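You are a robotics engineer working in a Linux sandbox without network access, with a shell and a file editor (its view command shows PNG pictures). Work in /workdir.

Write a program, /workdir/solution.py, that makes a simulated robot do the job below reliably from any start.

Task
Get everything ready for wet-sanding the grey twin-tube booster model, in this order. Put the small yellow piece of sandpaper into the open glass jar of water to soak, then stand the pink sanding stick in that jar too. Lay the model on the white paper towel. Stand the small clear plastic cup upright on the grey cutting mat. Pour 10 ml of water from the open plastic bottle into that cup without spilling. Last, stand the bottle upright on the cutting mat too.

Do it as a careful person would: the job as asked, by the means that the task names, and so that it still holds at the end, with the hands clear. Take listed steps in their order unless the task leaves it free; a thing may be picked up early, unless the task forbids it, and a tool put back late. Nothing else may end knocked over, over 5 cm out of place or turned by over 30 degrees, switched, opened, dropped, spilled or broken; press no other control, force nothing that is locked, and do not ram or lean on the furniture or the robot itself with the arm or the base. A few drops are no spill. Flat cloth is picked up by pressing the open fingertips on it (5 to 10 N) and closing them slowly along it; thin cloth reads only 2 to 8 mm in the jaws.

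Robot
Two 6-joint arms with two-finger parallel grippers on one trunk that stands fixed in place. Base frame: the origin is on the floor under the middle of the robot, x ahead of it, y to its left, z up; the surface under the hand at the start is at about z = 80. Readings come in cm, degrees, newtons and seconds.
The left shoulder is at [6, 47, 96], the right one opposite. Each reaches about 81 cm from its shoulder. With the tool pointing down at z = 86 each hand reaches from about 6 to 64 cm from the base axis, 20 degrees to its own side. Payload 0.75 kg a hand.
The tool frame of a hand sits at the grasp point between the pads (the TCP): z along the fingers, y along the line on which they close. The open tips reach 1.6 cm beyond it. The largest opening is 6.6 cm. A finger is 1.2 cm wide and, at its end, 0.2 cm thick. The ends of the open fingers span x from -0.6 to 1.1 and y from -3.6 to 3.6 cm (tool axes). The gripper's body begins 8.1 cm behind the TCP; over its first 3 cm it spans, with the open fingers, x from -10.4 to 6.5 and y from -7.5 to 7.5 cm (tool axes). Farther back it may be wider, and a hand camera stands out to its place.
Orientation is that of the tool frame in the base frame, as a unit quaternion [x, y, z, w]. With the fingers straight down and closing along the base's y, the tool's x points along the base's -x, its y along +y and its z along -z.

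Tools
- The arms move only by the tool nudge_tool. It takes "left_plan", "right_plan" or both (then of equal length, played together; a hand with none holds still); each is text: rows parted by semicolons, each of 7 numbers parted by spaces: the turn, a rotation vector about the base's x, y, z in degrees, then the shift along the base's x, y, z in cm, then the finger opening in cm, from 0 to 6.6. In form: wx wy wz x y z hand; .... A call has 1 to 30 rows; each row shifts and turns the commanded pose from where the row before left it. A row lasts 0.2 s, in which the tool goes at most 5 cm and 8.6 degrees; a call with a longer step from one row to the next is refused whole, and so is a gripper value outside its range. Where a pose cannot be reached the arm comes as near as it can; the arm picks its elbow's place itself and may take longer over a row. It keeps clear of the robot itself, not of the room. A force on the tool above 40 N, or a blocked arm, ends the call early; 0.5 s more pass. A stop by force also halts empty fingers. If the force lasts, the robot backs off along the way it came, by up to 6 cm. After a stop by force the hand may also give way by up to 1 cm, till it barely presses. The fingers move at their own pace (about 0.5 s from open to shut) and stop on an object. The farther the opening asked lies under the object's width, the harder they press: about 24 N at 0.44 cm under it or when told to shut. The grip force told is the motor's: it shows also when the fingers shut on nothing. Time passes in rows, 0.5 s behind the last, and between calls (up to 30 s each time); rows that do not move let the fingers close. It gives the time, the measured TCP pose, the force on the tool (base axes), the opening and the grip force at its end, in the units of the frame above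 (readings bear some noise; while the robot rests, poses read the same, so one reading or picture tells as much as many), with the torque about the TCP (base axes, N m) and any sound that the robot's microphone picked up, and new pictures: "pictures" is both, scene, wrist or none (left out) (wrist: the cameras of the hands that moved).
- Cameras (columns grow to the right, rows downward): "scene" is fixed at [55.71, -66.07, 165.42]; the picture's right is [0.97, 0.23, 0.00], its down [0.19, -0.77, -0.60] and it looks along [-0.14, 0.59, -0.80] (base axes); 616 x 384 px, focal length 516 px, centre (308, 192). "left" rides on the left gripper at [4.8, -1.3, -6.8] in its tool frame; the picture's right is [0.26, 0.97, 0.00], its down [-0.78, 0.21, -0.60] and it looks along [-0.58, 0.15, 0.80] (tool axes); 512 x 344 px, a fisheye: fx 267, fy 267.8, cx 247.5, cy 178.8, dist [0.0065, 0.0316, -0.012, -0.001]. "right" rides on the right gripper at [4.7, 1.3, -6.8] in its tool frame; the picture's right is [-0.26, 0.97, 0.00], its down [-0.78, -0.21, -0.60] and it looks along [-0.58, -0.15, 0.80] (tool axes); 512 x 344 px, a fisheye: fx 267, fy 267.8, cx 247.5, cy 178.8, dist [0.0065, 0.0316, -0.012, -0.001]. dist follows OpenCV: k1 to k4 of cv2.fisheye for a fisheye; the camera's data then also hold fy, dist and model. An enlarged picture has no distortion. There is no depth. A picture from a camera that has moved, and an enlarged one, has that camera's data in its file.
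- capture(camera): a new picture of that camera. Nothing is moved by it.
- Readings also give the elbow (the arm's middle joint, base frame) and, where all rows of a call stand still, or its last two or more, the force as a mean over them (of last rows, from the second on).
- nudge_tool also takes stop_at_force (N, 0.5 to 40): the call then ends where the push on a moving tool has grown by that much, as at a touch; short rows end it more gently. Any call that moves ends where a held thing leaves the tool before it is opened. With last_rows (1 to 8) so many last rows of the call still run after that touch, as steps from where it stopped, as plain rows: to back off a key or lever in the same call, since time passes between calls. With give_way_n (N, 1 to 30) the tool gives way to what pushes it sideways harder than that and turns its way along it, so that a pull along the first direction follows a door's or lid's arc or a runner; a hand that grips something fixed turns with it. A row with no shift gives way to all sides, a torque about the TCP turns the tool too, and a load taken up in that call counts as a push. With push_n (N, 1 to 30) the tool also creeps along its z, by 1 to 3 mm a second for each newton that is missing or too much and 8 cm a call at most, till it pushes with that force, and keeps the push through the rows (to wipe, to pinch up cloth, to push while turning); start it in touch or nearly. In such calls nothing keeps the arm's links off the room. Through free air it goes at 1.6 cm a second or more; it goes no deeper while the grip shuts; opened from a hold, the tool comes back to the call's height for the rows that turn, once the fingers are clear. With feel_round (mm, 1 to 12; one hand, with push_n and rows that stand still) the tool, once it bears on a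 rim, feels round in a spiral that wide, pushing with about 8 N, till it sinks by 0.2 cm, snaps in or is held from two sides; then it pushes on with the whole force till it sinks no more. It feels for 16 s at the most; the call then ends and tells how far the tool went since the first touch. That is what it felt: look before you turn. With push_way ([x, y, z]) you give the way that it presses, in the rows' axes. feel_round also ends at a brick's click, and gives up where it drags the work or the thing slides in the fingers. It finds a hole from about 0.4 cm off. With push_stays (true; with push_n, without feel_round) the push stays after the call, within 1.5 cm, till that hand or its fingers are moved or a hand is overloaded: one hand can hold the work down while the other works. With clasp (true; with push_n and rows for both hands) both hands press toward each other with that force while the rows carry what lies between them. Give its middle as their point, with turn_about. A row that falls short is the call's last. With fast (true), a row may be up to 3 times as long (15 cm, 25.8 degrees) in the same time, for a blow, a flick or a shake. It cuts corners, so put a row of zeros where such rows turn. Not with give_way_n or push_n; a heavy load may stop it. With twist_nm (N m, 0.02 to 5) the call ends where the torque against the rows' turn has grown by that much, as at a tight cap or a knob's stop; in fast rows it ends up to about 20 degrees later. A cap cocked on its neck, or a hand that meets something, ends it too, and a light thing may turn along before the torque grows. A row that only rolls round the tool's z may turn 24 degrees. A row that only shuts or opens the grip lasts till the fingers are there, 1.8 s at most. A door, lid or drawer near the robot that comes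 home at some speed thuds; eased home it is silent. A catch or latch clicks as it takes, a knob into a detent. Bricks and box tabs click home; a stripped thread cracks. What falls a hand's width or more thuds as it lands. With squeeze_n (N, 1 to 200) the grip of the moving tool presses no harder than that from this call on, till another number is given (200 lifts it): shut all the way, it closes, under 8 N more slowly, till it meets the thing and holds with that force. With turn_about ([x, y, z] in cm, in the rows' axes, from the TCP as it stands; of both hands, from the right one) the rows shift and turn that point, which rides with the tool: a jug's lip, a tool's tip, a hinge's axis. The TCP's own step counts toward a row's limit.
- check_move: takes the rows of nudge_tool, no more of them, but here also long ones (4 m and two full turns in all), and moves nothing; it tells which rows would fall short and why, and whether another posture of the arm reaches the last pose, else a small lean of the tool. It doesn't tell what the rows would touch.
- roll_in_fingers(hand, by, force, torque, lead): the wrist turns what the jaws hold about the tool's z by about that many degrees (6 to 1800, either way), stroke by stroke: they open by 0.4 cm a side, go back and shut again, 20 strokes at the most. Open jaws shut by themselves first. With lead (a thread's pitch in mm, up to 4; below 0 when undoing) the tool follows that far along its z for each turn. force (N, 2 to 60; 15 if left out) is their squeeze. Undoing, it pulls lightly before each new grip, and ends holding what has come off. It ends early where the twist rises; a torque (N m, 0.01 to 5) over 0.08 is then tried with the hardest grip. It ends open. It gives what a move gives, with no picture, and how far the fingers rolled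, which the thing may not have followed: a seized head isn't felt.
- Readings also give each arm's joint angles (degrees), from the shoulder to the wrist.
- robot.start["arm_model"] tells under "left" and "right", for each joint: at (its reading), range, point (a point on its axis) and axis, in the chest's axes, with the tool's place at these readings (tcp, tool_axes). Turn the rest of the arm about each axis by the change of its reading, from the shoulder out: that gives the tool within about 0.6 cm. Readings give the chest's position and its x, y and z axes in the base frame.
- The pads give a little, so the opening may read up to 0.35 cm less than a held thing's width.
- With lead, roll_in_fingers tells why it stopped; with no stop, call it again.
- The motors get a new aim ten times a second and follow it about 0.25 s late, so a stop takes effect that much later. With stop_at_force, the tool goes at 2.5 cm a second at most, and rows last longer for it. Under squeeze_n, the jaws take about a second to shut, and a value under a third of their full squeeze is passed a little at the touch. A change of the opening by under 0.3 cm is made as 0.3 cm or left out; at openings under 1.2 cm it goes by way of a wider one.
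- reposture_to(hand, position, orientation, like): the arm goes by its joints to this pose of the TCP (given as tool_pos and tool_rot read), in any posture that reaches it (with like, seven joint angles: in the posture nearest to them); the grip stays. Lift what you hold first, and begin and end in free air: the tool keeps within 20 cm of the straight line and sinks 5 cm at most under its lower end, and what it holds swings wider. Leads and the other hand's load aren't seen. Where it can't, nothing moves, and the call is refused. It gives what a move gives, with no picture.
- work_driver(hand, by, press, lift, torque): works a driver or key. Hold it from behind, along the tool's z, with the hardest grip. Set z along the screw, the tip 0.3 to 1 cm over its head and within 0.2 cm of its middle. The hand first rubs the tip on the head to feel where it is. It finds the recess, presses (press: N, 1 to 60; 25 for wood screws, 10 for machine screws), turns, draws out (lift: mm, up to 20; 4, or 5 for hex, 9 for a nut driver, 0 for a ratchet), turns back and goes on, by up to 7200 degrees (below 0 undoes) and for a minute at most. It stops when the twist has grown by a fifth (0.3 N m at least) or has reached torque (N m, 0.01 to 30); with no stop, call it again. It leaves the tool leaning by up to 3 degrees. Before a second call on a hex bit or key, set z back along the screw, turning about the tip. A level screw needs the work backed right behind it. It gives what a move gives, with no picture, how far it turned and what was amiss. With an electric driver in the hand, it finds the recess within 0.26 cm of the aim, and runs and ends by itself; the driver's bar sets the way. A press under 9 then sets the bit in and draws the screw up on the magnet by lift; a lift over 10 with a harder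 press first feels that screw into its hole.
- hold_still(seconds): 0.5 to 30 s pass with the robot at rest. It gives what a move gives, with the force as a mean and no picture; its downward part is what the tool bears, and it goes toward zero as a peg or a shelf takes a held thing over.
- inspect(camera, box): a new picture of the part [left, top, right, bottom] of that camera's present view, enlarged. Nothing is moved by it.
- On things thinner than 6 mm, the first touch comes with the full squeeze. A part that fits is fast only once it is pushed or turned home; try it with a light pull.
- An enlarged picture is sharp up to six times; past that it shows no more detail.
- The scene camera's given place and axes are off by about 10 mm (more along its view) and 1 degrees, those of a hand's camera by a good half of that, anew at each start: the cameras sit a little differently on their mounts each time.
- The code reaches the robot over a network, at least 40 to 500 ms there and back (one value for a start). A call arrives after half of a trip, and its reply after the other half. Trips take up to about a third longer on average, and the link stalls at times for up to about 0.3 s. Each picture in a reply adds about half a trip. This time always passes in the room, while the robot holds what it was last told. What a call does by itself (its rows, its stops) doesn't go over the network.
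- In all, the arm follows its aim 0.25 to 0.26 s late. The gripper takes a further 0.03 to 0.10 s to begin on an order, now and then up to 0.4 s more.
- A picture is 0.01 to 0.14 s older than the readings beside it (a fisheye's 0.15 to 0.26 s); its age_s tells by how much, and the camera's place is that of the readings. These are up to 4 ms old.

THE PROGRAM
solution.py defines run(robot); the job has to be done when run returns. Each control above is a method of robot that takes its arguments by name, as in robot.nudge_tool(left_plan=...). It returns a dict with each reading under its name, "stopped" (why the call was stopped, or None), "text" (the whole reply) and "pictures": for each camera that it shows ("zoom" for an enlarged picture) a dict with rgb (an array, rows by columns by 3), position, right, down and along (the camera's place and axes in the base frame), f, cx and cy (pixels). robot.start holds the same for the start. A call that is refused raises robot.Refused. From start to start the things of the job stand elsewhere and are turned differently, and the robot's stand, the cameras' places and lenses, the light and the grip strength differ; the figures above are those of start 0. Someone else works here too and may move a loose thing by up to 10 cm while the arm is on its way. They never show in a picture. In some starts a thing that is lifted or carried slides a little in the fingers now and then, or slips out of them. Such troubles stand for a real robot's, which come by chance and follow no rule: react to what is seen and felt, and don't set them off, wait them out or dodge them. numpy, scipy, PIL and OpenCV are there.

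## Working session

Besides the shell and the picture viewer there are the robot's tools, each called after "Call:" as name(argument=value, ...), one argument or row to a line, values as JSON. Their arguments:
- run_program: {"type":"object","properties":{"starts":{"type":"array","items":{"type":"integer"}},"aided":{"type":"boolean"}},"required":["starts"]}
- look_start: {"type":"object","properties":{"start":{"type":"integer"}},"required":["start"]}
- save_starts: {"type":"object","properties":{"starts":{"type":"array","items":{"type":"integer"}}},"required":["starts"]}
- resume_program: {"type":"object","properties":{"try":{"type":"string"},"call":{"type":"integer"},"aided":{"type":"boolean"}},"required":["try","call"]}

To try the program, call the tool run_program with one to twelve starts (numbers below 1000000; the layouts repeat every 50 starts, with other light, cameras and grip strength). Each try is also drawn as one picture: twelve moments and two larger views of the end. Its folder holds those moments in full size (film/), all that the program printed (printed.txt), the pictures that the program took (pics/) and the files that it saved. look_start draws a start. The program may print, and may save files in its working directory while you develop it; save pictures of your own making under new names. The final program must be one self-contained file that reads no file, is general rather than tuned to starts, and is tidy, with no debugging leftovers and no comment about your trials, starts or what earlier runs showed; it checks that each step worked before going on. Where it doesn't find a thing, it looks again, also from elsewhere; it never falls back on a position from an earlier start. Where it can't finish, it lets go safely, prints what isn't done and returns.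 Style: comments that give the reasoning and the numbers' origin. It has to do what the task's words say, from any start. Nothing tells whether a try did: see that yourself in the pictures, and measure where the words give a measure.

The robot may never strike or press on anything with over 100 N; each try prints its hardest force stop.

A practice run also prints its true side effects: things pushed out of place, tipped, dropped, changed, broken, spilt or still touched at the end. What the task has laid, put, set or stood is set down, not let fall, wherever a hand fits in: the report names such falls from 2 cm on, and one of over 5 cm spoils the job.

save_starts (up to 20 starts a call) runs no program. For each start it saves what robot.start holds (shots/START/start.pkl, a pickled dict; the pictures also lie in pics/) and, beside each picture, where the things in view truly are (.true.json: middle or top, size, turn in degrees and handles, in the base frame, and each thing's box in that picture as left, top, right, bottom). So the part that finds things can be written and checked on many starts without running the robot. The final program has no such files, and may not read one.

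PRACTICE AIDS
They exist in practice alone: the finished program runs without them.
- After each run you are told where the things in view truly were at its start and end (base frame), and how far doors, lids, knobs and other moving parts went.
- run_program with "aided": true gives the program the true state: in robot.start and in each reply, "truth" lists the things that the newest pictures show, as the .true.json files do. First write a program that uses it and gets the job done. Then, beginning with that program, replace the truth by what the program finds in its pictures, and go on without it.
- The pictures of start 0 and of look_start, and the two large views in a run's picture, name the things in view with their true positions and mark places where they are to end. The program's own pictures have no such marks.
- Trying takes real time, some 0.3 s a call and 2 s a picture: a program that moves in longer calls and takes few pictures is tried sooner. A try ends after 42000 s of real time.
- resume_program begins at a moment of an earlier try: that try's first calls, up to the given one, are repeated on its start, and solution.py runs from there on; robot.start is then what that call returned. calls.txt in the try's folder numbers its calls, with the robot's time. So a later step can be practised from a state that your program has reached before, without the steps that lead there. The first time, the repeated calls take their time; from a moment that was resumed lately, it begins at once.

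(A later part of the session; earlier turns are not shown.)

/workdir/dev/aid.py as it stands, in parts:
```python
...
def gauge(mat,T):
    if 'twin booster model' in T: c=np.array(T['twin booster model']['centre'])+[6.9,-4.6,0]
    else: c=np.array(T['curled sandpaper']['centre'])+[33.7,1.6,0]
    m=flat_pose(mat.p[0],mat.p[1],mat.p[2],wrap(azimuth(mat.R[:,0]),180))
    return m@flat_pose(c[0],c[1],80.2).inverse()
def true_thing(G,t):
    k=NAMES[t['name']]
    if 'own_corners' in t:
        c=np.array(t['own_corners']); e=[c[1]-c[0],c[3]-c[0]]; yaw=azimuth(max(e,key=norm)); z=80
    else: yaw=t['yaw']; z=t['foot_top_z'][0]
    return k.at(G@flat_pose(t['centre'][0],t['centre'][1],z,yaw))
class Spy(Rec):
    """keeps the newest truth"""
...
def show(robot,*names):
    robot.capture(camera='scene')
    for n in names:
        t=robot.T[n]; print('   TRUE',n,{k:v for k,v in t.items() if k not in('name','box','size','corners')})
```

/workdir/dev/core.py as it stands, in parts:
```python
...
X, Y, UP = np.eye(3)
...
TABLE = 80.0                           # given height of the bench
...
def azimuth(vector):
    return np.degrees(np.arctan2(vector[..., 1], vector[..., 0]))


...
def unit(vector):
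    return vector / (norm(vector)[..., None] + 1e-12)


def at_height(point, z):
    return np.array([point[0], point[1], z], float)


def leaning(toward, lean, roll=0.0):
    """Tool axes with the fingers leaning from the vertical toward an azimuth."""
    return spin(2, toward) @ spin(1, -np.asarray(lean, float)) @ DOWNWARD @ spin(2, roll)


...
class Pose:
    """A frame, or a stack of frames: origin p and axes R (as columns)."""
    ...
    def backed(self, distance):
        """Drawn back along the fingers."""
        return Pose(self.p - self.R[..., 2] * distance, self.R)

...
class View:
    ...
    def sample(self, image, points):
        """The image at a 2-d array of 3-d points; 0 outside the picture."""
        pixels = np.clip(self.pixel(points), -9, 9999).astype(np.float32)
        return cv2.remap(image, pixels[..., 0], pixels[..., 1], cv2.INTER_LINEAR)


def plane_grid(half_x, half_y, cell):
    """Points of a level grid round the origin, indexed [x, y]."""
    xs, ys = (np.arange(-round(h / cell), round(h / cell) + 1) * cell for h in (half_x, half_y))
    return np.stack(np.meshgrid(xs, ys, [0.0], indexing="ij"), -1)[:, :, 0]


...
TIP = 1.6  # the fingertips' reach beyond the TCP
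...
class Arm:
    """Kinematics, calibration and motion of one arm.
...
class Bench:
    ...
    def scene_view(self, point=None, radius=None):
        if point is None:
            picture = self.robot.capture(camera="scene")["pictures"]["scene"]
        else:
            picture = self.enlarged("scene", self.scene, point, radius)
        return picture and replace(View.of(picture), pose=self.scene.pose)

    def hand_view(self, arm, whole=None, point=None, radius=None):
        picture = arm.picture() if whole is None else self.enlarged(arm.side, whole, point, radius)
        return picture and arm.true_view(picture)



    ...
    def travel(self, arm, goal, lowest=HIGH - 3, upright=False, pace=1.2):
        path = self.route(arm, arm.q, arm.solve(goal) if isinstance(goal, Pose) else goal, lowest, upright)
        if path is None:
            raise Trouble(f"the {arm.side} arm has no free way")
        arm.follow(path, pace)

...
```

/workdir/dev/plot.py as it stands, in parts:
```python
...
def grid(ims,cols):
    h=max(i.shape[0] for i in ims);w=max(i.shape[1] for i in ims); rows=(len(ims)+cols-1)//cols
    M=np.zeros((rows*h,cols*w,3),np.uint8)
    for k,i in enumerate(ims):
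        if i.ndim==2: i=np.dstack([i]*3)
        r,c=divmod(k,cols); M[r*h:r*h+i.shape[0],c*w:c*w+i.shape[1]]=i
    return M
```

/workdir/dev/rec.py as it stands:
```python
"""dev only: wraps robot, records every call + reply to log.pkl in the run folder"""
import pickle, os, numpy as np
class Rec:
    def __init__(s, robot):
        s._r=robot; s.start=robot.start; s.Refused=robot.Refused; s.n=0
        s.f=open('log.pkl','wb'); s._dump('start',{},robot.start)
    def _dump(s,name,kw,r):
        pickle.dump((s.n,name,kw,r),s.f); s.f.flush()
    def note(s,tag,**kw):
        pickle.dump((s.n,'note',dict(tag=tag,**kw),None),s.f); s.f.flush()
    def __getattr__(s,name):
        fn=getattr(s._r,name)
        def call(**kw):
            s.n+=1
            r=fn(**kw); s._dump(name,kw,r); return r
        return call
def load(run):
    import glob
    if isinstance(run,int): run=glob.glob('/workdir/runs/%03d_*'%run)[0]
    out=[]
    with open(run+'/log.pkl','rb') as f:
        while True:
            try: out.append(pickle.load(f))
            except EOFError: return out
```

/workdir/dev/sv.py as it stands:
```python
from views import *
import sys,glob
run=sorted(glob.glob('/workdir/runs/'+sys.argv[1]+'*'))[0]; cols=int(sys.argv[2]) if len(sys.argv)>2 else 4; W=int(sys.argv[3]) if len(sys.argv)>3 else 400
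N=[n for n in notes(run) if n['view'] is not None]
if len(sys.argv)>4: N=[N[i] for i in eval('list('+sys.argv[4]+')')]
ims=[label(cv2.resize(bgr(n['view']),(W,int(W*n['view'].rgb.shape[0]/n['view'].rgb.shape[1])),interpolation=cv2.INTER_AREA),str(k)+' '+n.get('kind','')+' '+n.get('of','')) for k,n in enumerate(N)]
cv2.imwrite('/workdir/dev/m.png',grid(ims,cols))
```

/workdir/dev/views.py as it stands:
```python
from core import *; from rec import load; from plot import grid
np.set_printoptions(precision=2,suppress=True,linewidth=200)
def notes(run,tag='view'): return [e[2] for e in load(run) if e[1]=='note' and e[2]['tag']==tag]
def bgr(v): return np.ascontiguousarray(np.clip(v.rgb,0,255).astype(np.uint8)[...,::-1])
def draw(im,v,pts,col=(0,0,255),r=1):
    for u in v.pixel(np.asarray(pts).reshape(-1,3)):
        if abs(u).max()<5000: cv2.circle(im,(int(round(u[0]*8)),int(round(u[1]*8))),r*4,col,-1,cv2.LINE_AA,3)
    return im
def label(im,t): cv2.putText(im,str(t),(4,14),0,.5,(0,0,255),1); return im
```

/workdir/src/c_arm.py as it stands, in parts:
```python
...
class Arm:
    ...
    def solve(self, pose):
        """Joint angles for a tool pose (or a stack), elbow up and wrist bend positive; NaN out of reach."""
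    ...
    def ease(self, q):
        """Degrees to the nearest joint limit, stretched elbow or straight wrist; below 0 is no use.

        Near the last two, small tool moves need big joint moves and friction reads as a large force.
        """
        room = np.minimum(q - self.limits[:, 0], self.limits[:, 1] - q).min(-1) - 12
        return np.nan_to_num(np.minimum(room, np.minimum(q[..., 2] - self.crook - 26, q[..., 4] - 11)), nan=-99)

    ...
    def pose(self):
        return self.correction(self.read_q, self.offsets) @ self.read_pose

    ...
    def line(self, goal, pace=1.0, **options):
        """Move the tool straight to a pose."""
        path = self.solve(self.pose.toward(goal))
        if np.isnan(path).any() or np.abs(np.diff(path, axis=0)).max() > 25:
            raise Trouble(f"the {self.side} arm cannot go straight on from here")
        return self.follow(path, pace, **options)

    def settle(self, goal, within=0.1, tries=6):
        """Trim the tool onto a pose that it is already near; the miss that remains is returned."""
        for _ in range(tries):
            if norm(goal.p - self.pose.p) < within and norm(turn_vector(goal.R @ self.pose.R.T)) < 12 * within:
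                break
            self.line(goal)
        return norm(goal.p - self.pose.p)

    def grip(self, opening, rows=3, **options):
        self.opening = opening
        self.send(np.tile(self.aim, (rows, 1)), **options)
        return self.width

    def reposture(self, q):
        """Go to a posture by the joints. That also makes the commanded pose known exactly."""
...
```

Call:
run_program(
  starts=[3],
  aided=true,
)

```text
start 3: the program crashed; ended at 96 s after 48 calls; force stops 0; side effects: sandpaper is still touched; picture: runs/009_start3/film.png
truly, at the start (base frame, cm): curled sandpaper middle [33.5, -16.5, 80.2], its own corners [[33.5, -13.6, 80.0], [30.8, -17.6, 80.0], [33.6, -19.4, 80.0], [36.2, -15.4, 80.0]], 100% lying open; rinse jar middle [41.7, -13.8, 83.7], turned -61.0 degrees; fine sanding stick middle [29.0, 6.8, 80.4], turned -133.0 degrees; twin booster model middle [60.3, -10.4, 81.8], turned -126.0 degrees; paper towel middle [41.0, -37.0, 80.0], its own corners [[32.4, -23.6, 80.3], [34.1, -51.4, 80.1], [49.6, -50.5, 80.0], [47.9, -22.6, 80.3]], 100% lying open; water cup middle [45.5, -2.8, 81.9], turned 175.0 degrees; cutting mat top [67.5, -9.0, 80.2], turned -90.0 degrees; water bottle middle [38.4, 22.2, 88.1], turned 86.0 degrees; unpainted model wing middle [55.0, 22.5, 80.2], turned -95.0 degrees; cutting mat middle [67.2, -14.9, 80.1], turned -90.0 degrees; display base middle [58.0, -47.5, 81.0], turned -90.0 degrees; black clamp handle middle [62.5, 15.5, 80.7], turned to -0.0 degrees (shut 0.0, open 40.0); stirring stick middle [51.5, 32.0, 80.1], turned -87.0 degrees; spring clamp middle [63.7, 16.7, 80.6], turned -52.0 degrees
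truly, at the end (base frame, cm): curled sandpaper middle [33.9, -16.0, 80.0], its own corners [[33.8, -13.1, 80.0], [31.2, -17.1, 80.0], [34.0, -19.0, 80.0], [36.7, -14.9, 80.0]], 100% lying open; rinse jar middle [41.7, -13.8, 83.7], turned -61.0 degrees; fine sanding stick middle [29.0, 6.8, 80.4], turned -133.0 degrees; twin booster model middle [60.3, -10.4, 81.8], turned -126.0 degrees; paper towel middle [41.0, -37.0, 80.0], its own corners [[32.4, -23.6, 80.3], [34.1, -51.4, 80.1], [49.6, -50.5, 80.0], [47.9, -22.6, 80.3]], 100% lying open; water cup middle [45.5, -2.8, 81.9], turned 175.0 degrees; cutting mat top [67.5, -9.0, 80.2], turned -90.0 degrees; water bottle middle [38.4, 22.2, 88.1], turned 86.0 degrees; paint shaker plug middle [35.0, 65.3, 88.0], turned 0.0 degrees; cutting mat middle [67.2, -14.9, 80.1], turned -90.0 degrees; reflector lamp plug middle [46.5, 65.3, 88.0], turned 0.0 degrees; paint shaker cord middle [46.6, 55.4, 80.7]; stirring stick middle [51.5, 32.0, 80.1], turned -87.0 degrees; display base middle [58.0, -47.5, 81.0], turned -90.0 degrees; reflector lamp cord middle [50.8, 60.9, 80.9]; coarse sanding stick middle [57.5, 37.0, 80.4], turned -93.0 degrees
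truly, parts that move: black clamp handle turns from 0 (shut) to 40 (open) degrees: -0 at the start, -0 to -0 on the way, -0 at the end; shaker jar holder turns from -50 (shut) to 50 (open) degrees: 0 at the start, 0 to 0 on the way, 0 at the end; shaker switch turns from -13 (shut) to 13 (open) degrees: -13 at the start, -13 to -13 on the way, -13 at the end
calibrated on 12 pictures, to 0.28 px
[34.09 34.09] [0.32 0.32]
[ 0.09 -0.    0.15]
[-0.    0.07  0.23]
[ 0.14 -0.17 -0.13] [-0.25 -0.09 -0.16] [-3.0, -4.2, 3.0]
[-0.08 -0.01 -0.04] [-0.22  0.02 -0.04] [2.5, 0.7, -8.7]
[0.01 0.07 0.07] [ 0.11 -0.08 -0.04] [-2.9, -1.2, -4.9]
[ 0.08  0.03 -0.02] [ 0.46 -0.19  0.06] [10.4, 12.5, -4.0]
down [0.1  0.08 0.01] [2.7, 3.5, 6.0]
press [ 0.16  0.11 -0.08] [1.6, 1.4, 13.1]
press [ 0.2   0.18 -0.09] [2.9, 2.3, 19.4]
press [ 0.34  0.29 -0.1 ] [1.3, 1.9, 27.7]
Traceback (most recent call last):
  File "solution.py", line 25, in run
    for w in (3.2,2.6,2,1.4,0): a.grip(w,2); print(a.width,a.pose.p-g.p,robot.last['right_force'],robot.last['right_finger_force'])
                                ~~~~~~^^^^^
  File "/workdir/dev/core.py", line 524, in grip
    self.send(np.tile(self.aim, (rows, 1)), **options)
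    ~~~~~~~~~^^^^^^^^^^^^^^^^^^^^^^^^^^^^^^^^^^^^^^^^^
  File "/workdir/dev/core.py", line 467, in send
    raise Trouble(f"the {self.side} arm was stopped: {reply['stopped']}")
core.Trouble: the right arm was stopped: stopped in row 1 (right hand): the held thing left the tool; the commanded pose is now the measured one
```

```bash
cd /workdir/dev && python3 sv.py 009 2 616; tail -5 ../runs/009_start3/calls.txt | cut -c1-250; python3 -c "
from views import *
L=load(9); print([e for e in L if e[3]][-1][3]['text'][:900])"
```

```text
44 92.1 s nudge_tool
45 93.0 s nudge_tool
46 94.0 s nudge_tool
47 94.2 s inspect
48 95.7 s nudge_tool
time: 95.7
left_tool_pos: [30.17, 41.93, 109.9]
left_tool_rot: [0.101, 0.991, -0.006, 0.089]
left_force: [4.7, -0.6, 5.7]
left_mean force: [2.01, -0.56, 0.02]
left_moment: [0.05, 0.32, -0.03]
left_gripper_width: 6.6
left_finger_force: 0.0
left_joint angles: [12.2, -27.4, 0.0, 109.4, -0.4, 87.9, 0.5]
left_elbow: [-2.3, 48.8, 125.4]
right_tool_pos: [33.51, -15.07, 81.87]
right_tool_rot: [0.961, -0.271, 0.034, -0.033]
right_force: [-2.4, -2.6, 0.9]
right_mean force: [0.44, -0.04, 25.45]
right_moment: [0.13, -0.08, -0.06]
right_gripper_width: 3.28
right_finger_force: 0.1
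right_joint angles: [50.2, 23.6, 0.0, 106.6, -2.8, 44.8, -96.5]
right_elbow: [17.19, -33.6, 121.12]
right joints allow a turn about the tool's z of: [270.0, -80.0]
chest position: [-0.0, 0.0, 96.02]
chest axes: [[1.0, 0.0, 0.0001], [0.0, 1.0, -0.0001], [-0.0001, 0.0001, 1.0]]
stopped in row 1 (right hand): the held thing lef
```

View /workdir/dev/m.png

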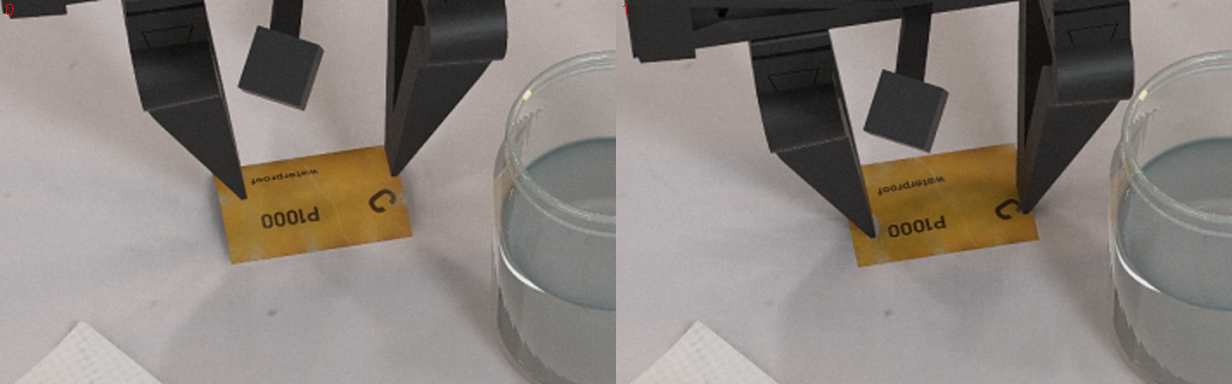

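```bash
cd /workdir && cat >> dev/aid.py <<'E'
from rec import load
def resumed(robot,run):
    """Bench for a resumed run, from the calibration that the run saved"""
    run='/workdir/runs/'+run; C=pickle.load(open(run+'/cal.pkl','rb'))
    with open(run+'/log.pkl','rb') as f: st=pickle.load(f)[3]
    now=robot.start; robot.start=st
    b=Bench.__new__(Bench); b.robot=robot; b.left,b.right=b.arms=Arm(robot,'left'),Arm(robot,'right')
    b.mat,b.scene,b.things=C['mat'],C['scene'],C['things']
    r=robot.hold_still(seconds=.5)
    for a,(o,m) in zip(b.arms,C['cal']):
        a.offsets,a.mount=o,m; a.note(r); a.reposture(a.q)
    return b,C['G']
E
grep -n -m3 -B1 -A1 capture runs/009_start3/calls.txt | tail -12; sed -n 28,38p runs/009_start3/calls.txt
cat > solution.py <<'E'
import sys; sys.path.insert(0,'/workdir/dev')
from aid import *
def run(robot):
    robot=Spy(robot); b,G=resumed(robot,'009_start3')
    a=b.right; paper=b.things['sandpaper']; jar=b.things['jar']
    snap=lambda p,r: robot.note('view',view=b.scene_view(np.array(p),r))
    yaw=azimuth(paper.pose.R[:,0])
    c=[leaning(yaw+k,0) for k in (0,180)]
    P=Pose(np.tile(at_height(paper.pose.p,TABLE+TIP),(2,1)),np.array(c)); q=a.solve(P)
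    room=b.room(a,q,4,handled=['sandpaper']); print(a.ease(q),room); g=P[np.argmax(np.minimum(a.ease(q),room*5))]
    a.opening=2.6
    b.travel(a,g.backed(10))
    a.line(g.backed(1.5)); a.settle(g.backed(1.5))
    a.line(g,pace=.3,free=False); print('down',a.pose.p-g.p,robot.last['right_force'])
    snap(paper.pose.p,5)
    for w in (2.3,2,1.6,1.2,0):
        try: a.grip(w,2,push_n=6)
        except Trouble as e: print(e)
        print(a.width,a.pose.p-g.p,robot.last['right_force'],robot.last['right_finger_force'])
        if w in (2,1.2,0): snap(paper.pose.p,5)
    a.line(g.backed(5),.5,free=False); print(a.width,a.pose.p-g.backed(5).p); snap(a.pose.p,5); show(robot,'curled sandpaper')
    robot.note('view',view=b.hand_view(a))
E
```

```text
30-30 73.1 s nudge_tool
31:31 73.8 s capture
32-32 74.3 s inspect
33-33 74.7 s inspect
34:34 75.3 s capture
35-35 79.4 s nudge_tool
28 68.3 s nudge_tool
29 69.2 s nudge_tool
30 73.1 s nudge_tool
31 73.8 s capture
32 74.3 s inspect
33 74.7 s inspect
34 75.3 s capture
35 79.4 s nudge_tool
36 83.5 s nudge_tool
37 85.2 s nudge_tool
38 86.2 s nudge_tool
```

Call:
resume_program(
  try="009_start3",
  call=34,
  aided=true,
)

```text
start 3: the program ran to its end; ended at 106 s after 22 calls; force stops 0; side effects: sandpaper is still touched; picture: runs/010_start3/film.png
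truly, at the start (base frame, cm): curled sandpaper middle [33.5, -16.5, 80.2], its own corners [[33.5, -13.6, 80.0], [30.8, -17.6, 80.0], [33.6, -19.4, 80.0], [36.2, -15.4, 80.0]], 100% lying open; rinse jar middle [41.7, -13.8, 83.7], turned -61.0 degrees; fine sanding stick middle [29.0, 6.8, 80.4], turned -133.0 degrees; twin booster model middle [60.3, -10.4, 81.8], turned -126.0 degrees; paper towel middle [41.0, -37.0, 80.0], its own corners [[32.4, -23.6, 80.3], [34.1, -51.4, 80.1], [49.6, -50.5, 80.0], [47.9, -22.6, 80.3]], 100% lying open; water cup middle [45.5, -2.8, 81.9], turned 175.0 degrees; cutting mat top [67.5, -9.0, 80.2], turned -90.0 degrees; water bottle middle [38.4, 22.2, 88.1], turned 86.0 degrees; unpainted model wing middle [55.0, 22.5, 80.2], turned -95.0 degrees; cutting mat middle [67.2, -14.9, 80.1], turned -90.0 degrees; display base middle [58.0, -47.5, 81.0], turned -90.0 degrees; black clamp handle middle [62.5, 15.5, 80.7], turned to -0.0 degrees (shut 0.0, open 40.0); stirring stick middle [51.5, 32.0, 80.1], turned -87.0 degrees; spring clamp middle [63.7, 16.7, 80.6], turned -52.0 degrees
truly, at the end (base frame, cm): curled sandpaper middle [33.5, -16.5, 84.8], its own corners [[34.1, -14.1, 84.3], [31.6, -18.0, 84.3], [32.8, -18.9, 84.4], [35.6, -15.1, 84.4]], 56% lying open; rinse jar middle [41.7, -13.8, 83.7], turned -61.0 degrees; fine sanding stick middle [29.0, 6.8, 80.4], turned -133.0 degrees; twin booster model middle [60.3, -10.4, 81.8], turned -126.0 degrees; paper towel middle [41.0, -37.0, 80.0], its own corners [[32.4, -23.6, 80.3], [34.1, -51.4, 80.1], [49.6, -50.5, 80.0], [47.9, -22.6, 80.3]], 100% lying open; water cup middle [45.5, -2.8, 81.9], turned 175.0 degrees; cutting mat top [67.5, -9.0, 80.2], turned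 -90.0 degrees; water bottle middle [38.4, 22.2, 88.1], turned 86.0 degrees; paint shaker plug middle [35.0, 65.3, 88.0], turned 0.0 degrees; cutting mat middle [67.2, -14.9, 80.1], turned -90.0 degrees; reflector lamp plug middle [46.5, 65.3, 88.0], turned 0.0 degrees; paint shaker cord middle [46.6, 55.4, 80.7]; stirring stick middle [51.5, 32.0, 80.1], turned -87.0 degrees; reflector lamp cord middle [50.8, 60.9, 80.9]; display base middle [58.0, -47.5, 81.0], turned -90.0 degrees; coarse sanding stick middle [57.5, 37.0, 80.4], turned -93.0 degrees
truly, parts that move: black clamp handle turns from 0 (shut) to 40 (open) degrees: -0 at the start, -0 to -0 on the way, -0 at the end; shaker jar holder turns from -50 (shut) to 50 (open) degrees: 0 at the start, 0 to 0 on the way, 0 at the end
[-10.47  33.97] [0.88 0.69]
down [0.01 0.05 0.07] [1.3, 2.8, 6.0]
2.29 [ 0.07  0.03 -0.01] [-0.9, -0.1, 12.9] 0.9
1.95 [ 0.09  0.05 -0.01] [-2.2, -0.8, 12.4] 1.6
1.61 [ 0.1   0.03 -0.01] [-6.1, -6.7, 10.0] 0.1
1.04 [ 0.12  0.05 -0.01] [1.1, 3.2, 13.6] 0.6
0.18 [ 0.14  0.05 -0.01] [-2.6, -3.5, 12.0] 8.3
0.16 [ 0.03 -0.02 -0.26]
   TRUE curled sandpaper {'centre': [33.5, -16.5, 84.7], 'top_z': 85.6, 'own_corners': [[34.0, -14.1, 84.2], [31.5, -18.1, 84.3], [32.8, -18.9, 84.3], [35.6, -15.2, 84.4]], 'lies_open': 0.55}
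```

```bash
cd /workdir/dev && python3 sv.py 010 3 512
```

```text
(no output)
```

View /workdir/dev/m.png

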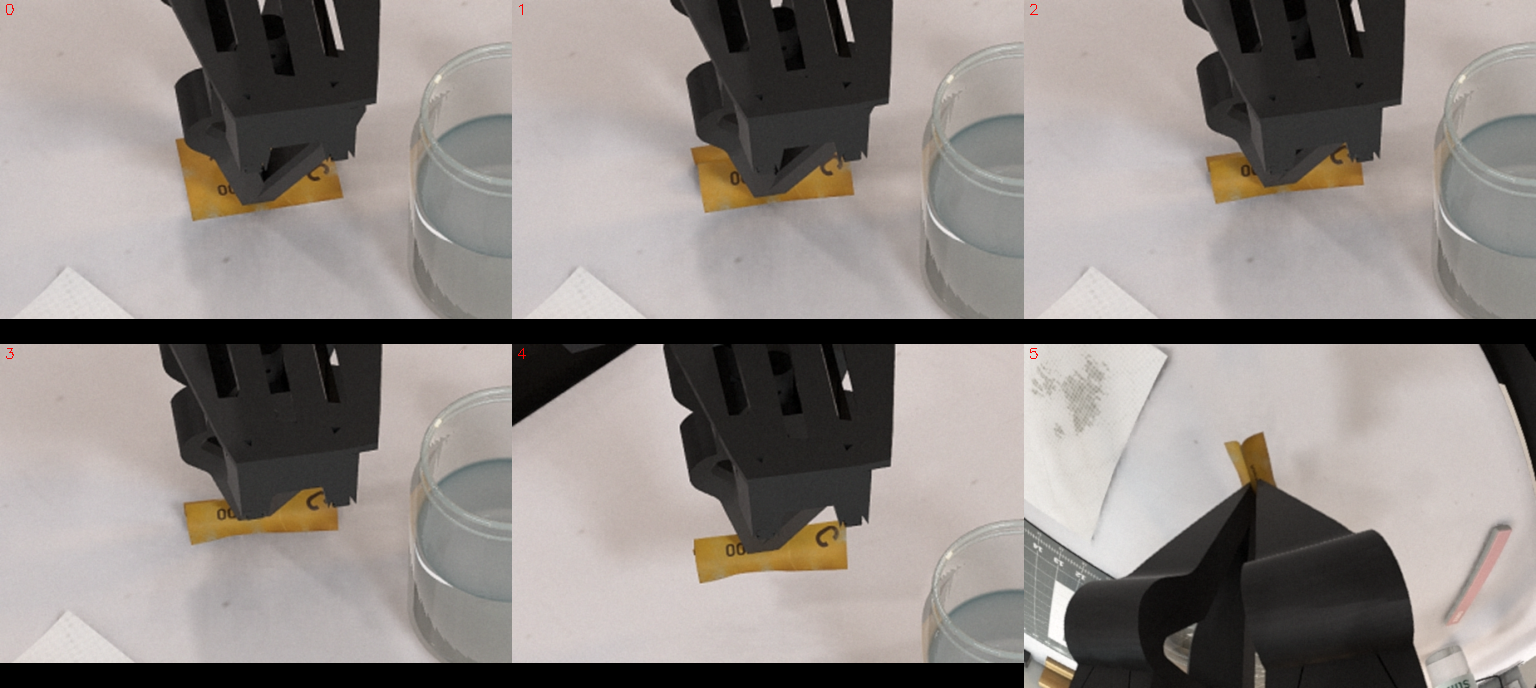

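```bash
cd /workdir/dev && cat > prof.py <<'E'
from views import *; from aid import *
import sys
# side elevation through the axis (silhouette) with a cm grid, from scene zooms
name=sys.argv[1]; runs=sys.argv[2].split(','); R,H,c=[float(x) for x in sys.argv[3:6]]
ims=[]
for r in runs:
    run='/workdir/runs/008_start'+r; C=notes(run,'cal')[0]; G=gauge(C['mat'],C['truth']); t=true_thing(G,C['truth'][name])
    for n in notes(run):
        if n.get('of')!=name: continue
        v=n['view']; side=unit(np.cross(t.middle-v.pose.p,UP))
        if n['kind']=='scene':
            zs=np.arange(H+1.5,-2,-c); xs=np.arange(-R,R,c)
            P=t.pose.p+zs[:,None,None]*UP+xs[None,:,None]*side
            im=np.clip((v.sample(v.rgb,P)-60)*1.8,0,255).astype(np.uint8)[...,::-1].copy()
            for z in range(0,int(H)+2): cv2.line(im,(0,int((H+1.5-z)/c)),(14,int((H+1.5-z)/c)),(0,0,255)); cv2.putText(im,str(z),(14,int((H+1.5-z)/c)+4),0,.4,(0,0,255))
            for x in np.arange(-int(R),int(R)+.1,.5): cv2.line(im,(int((x+R)/c),0),(int((x+R)/c),14 if x%1==0 else 7),(0,0,255))
            label(im,'     el %.0f'%np.degrees(np.arcsin(-unit(t.middle-v.pose.p)[2])))
        else:
            P=plane_grid(R,R,c)+t.pose.p+UP*t.height
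            im=np.clip((v.sample(v.rgb,P)-60)*1.8,0,255).astype(np.uint8)[...,::-1].copy(); m=im.shape[0]//2
            for x in np.arange(-int(R),int(R)+.1,.5): cv2.line(im,(m+int(x/c),m-(6 if x%1==0 else 3)),(m+int(x/c),m+3),(0,0,255)); cv2.line(im,(m-3,m+int(x/c)),(m+3,m+int(x/c)),(0,0,255))
        ims.append(im)
cv2.imwrite('m.png',grid(ims,4))
E
python3 prof.py "rinse jar" 4,2,17,25 3.8 7.4 0.02
```

```text
(no output)
```

View /workdir/dev/m.png

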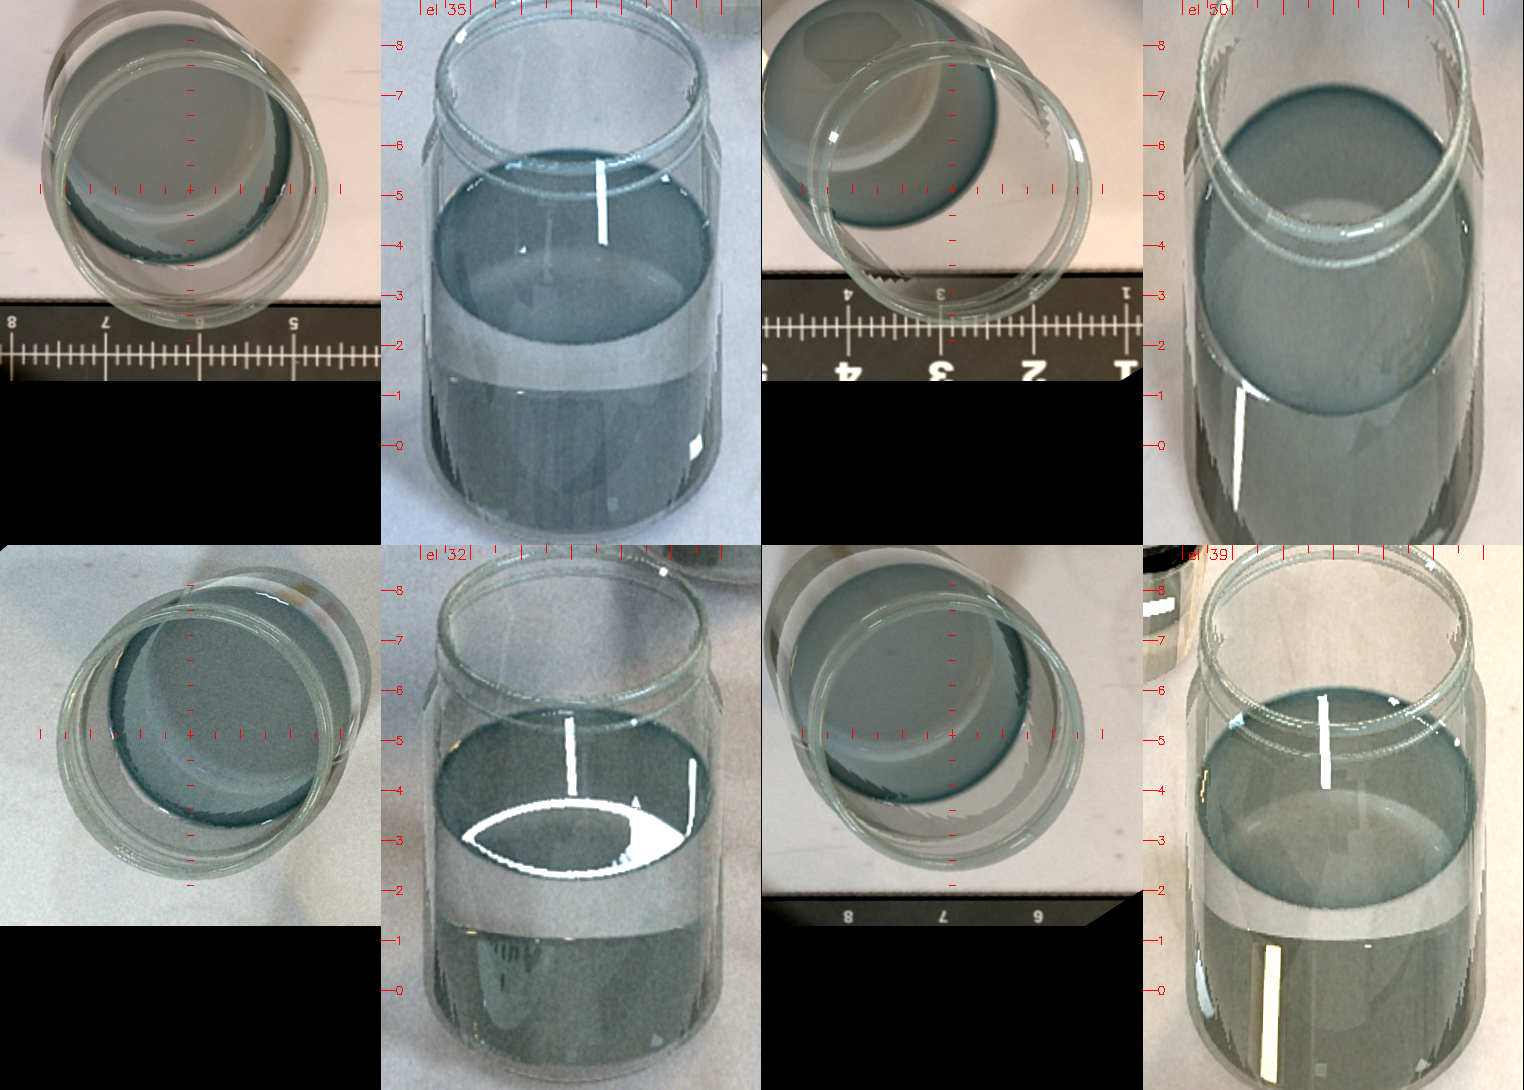

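```bash
cd /workdir/dev && python3 prof.py "water cup" 4,2,17,25,10,34 2.8 3.8 0.015 && cp m.png m1.png && python3 prof.py "water bottle" 4,2,17,25 4.5 16.3 0.03 && python3 -c "
import cv2,numpy as np
m=cv2.imread('m.png'); h=m.shape[0]//2; w=m.shape[1]//4
cv2.imwrite('m2.png',np.hstack([m[:h,w:2*w],m[:h,3*w:],m[h:,w:2*w],m[h:,3*w:],np.vstack([m[:h//2,:w],m[h:h+h-h//2,:w]])]))"
```

```text
(no output)
```

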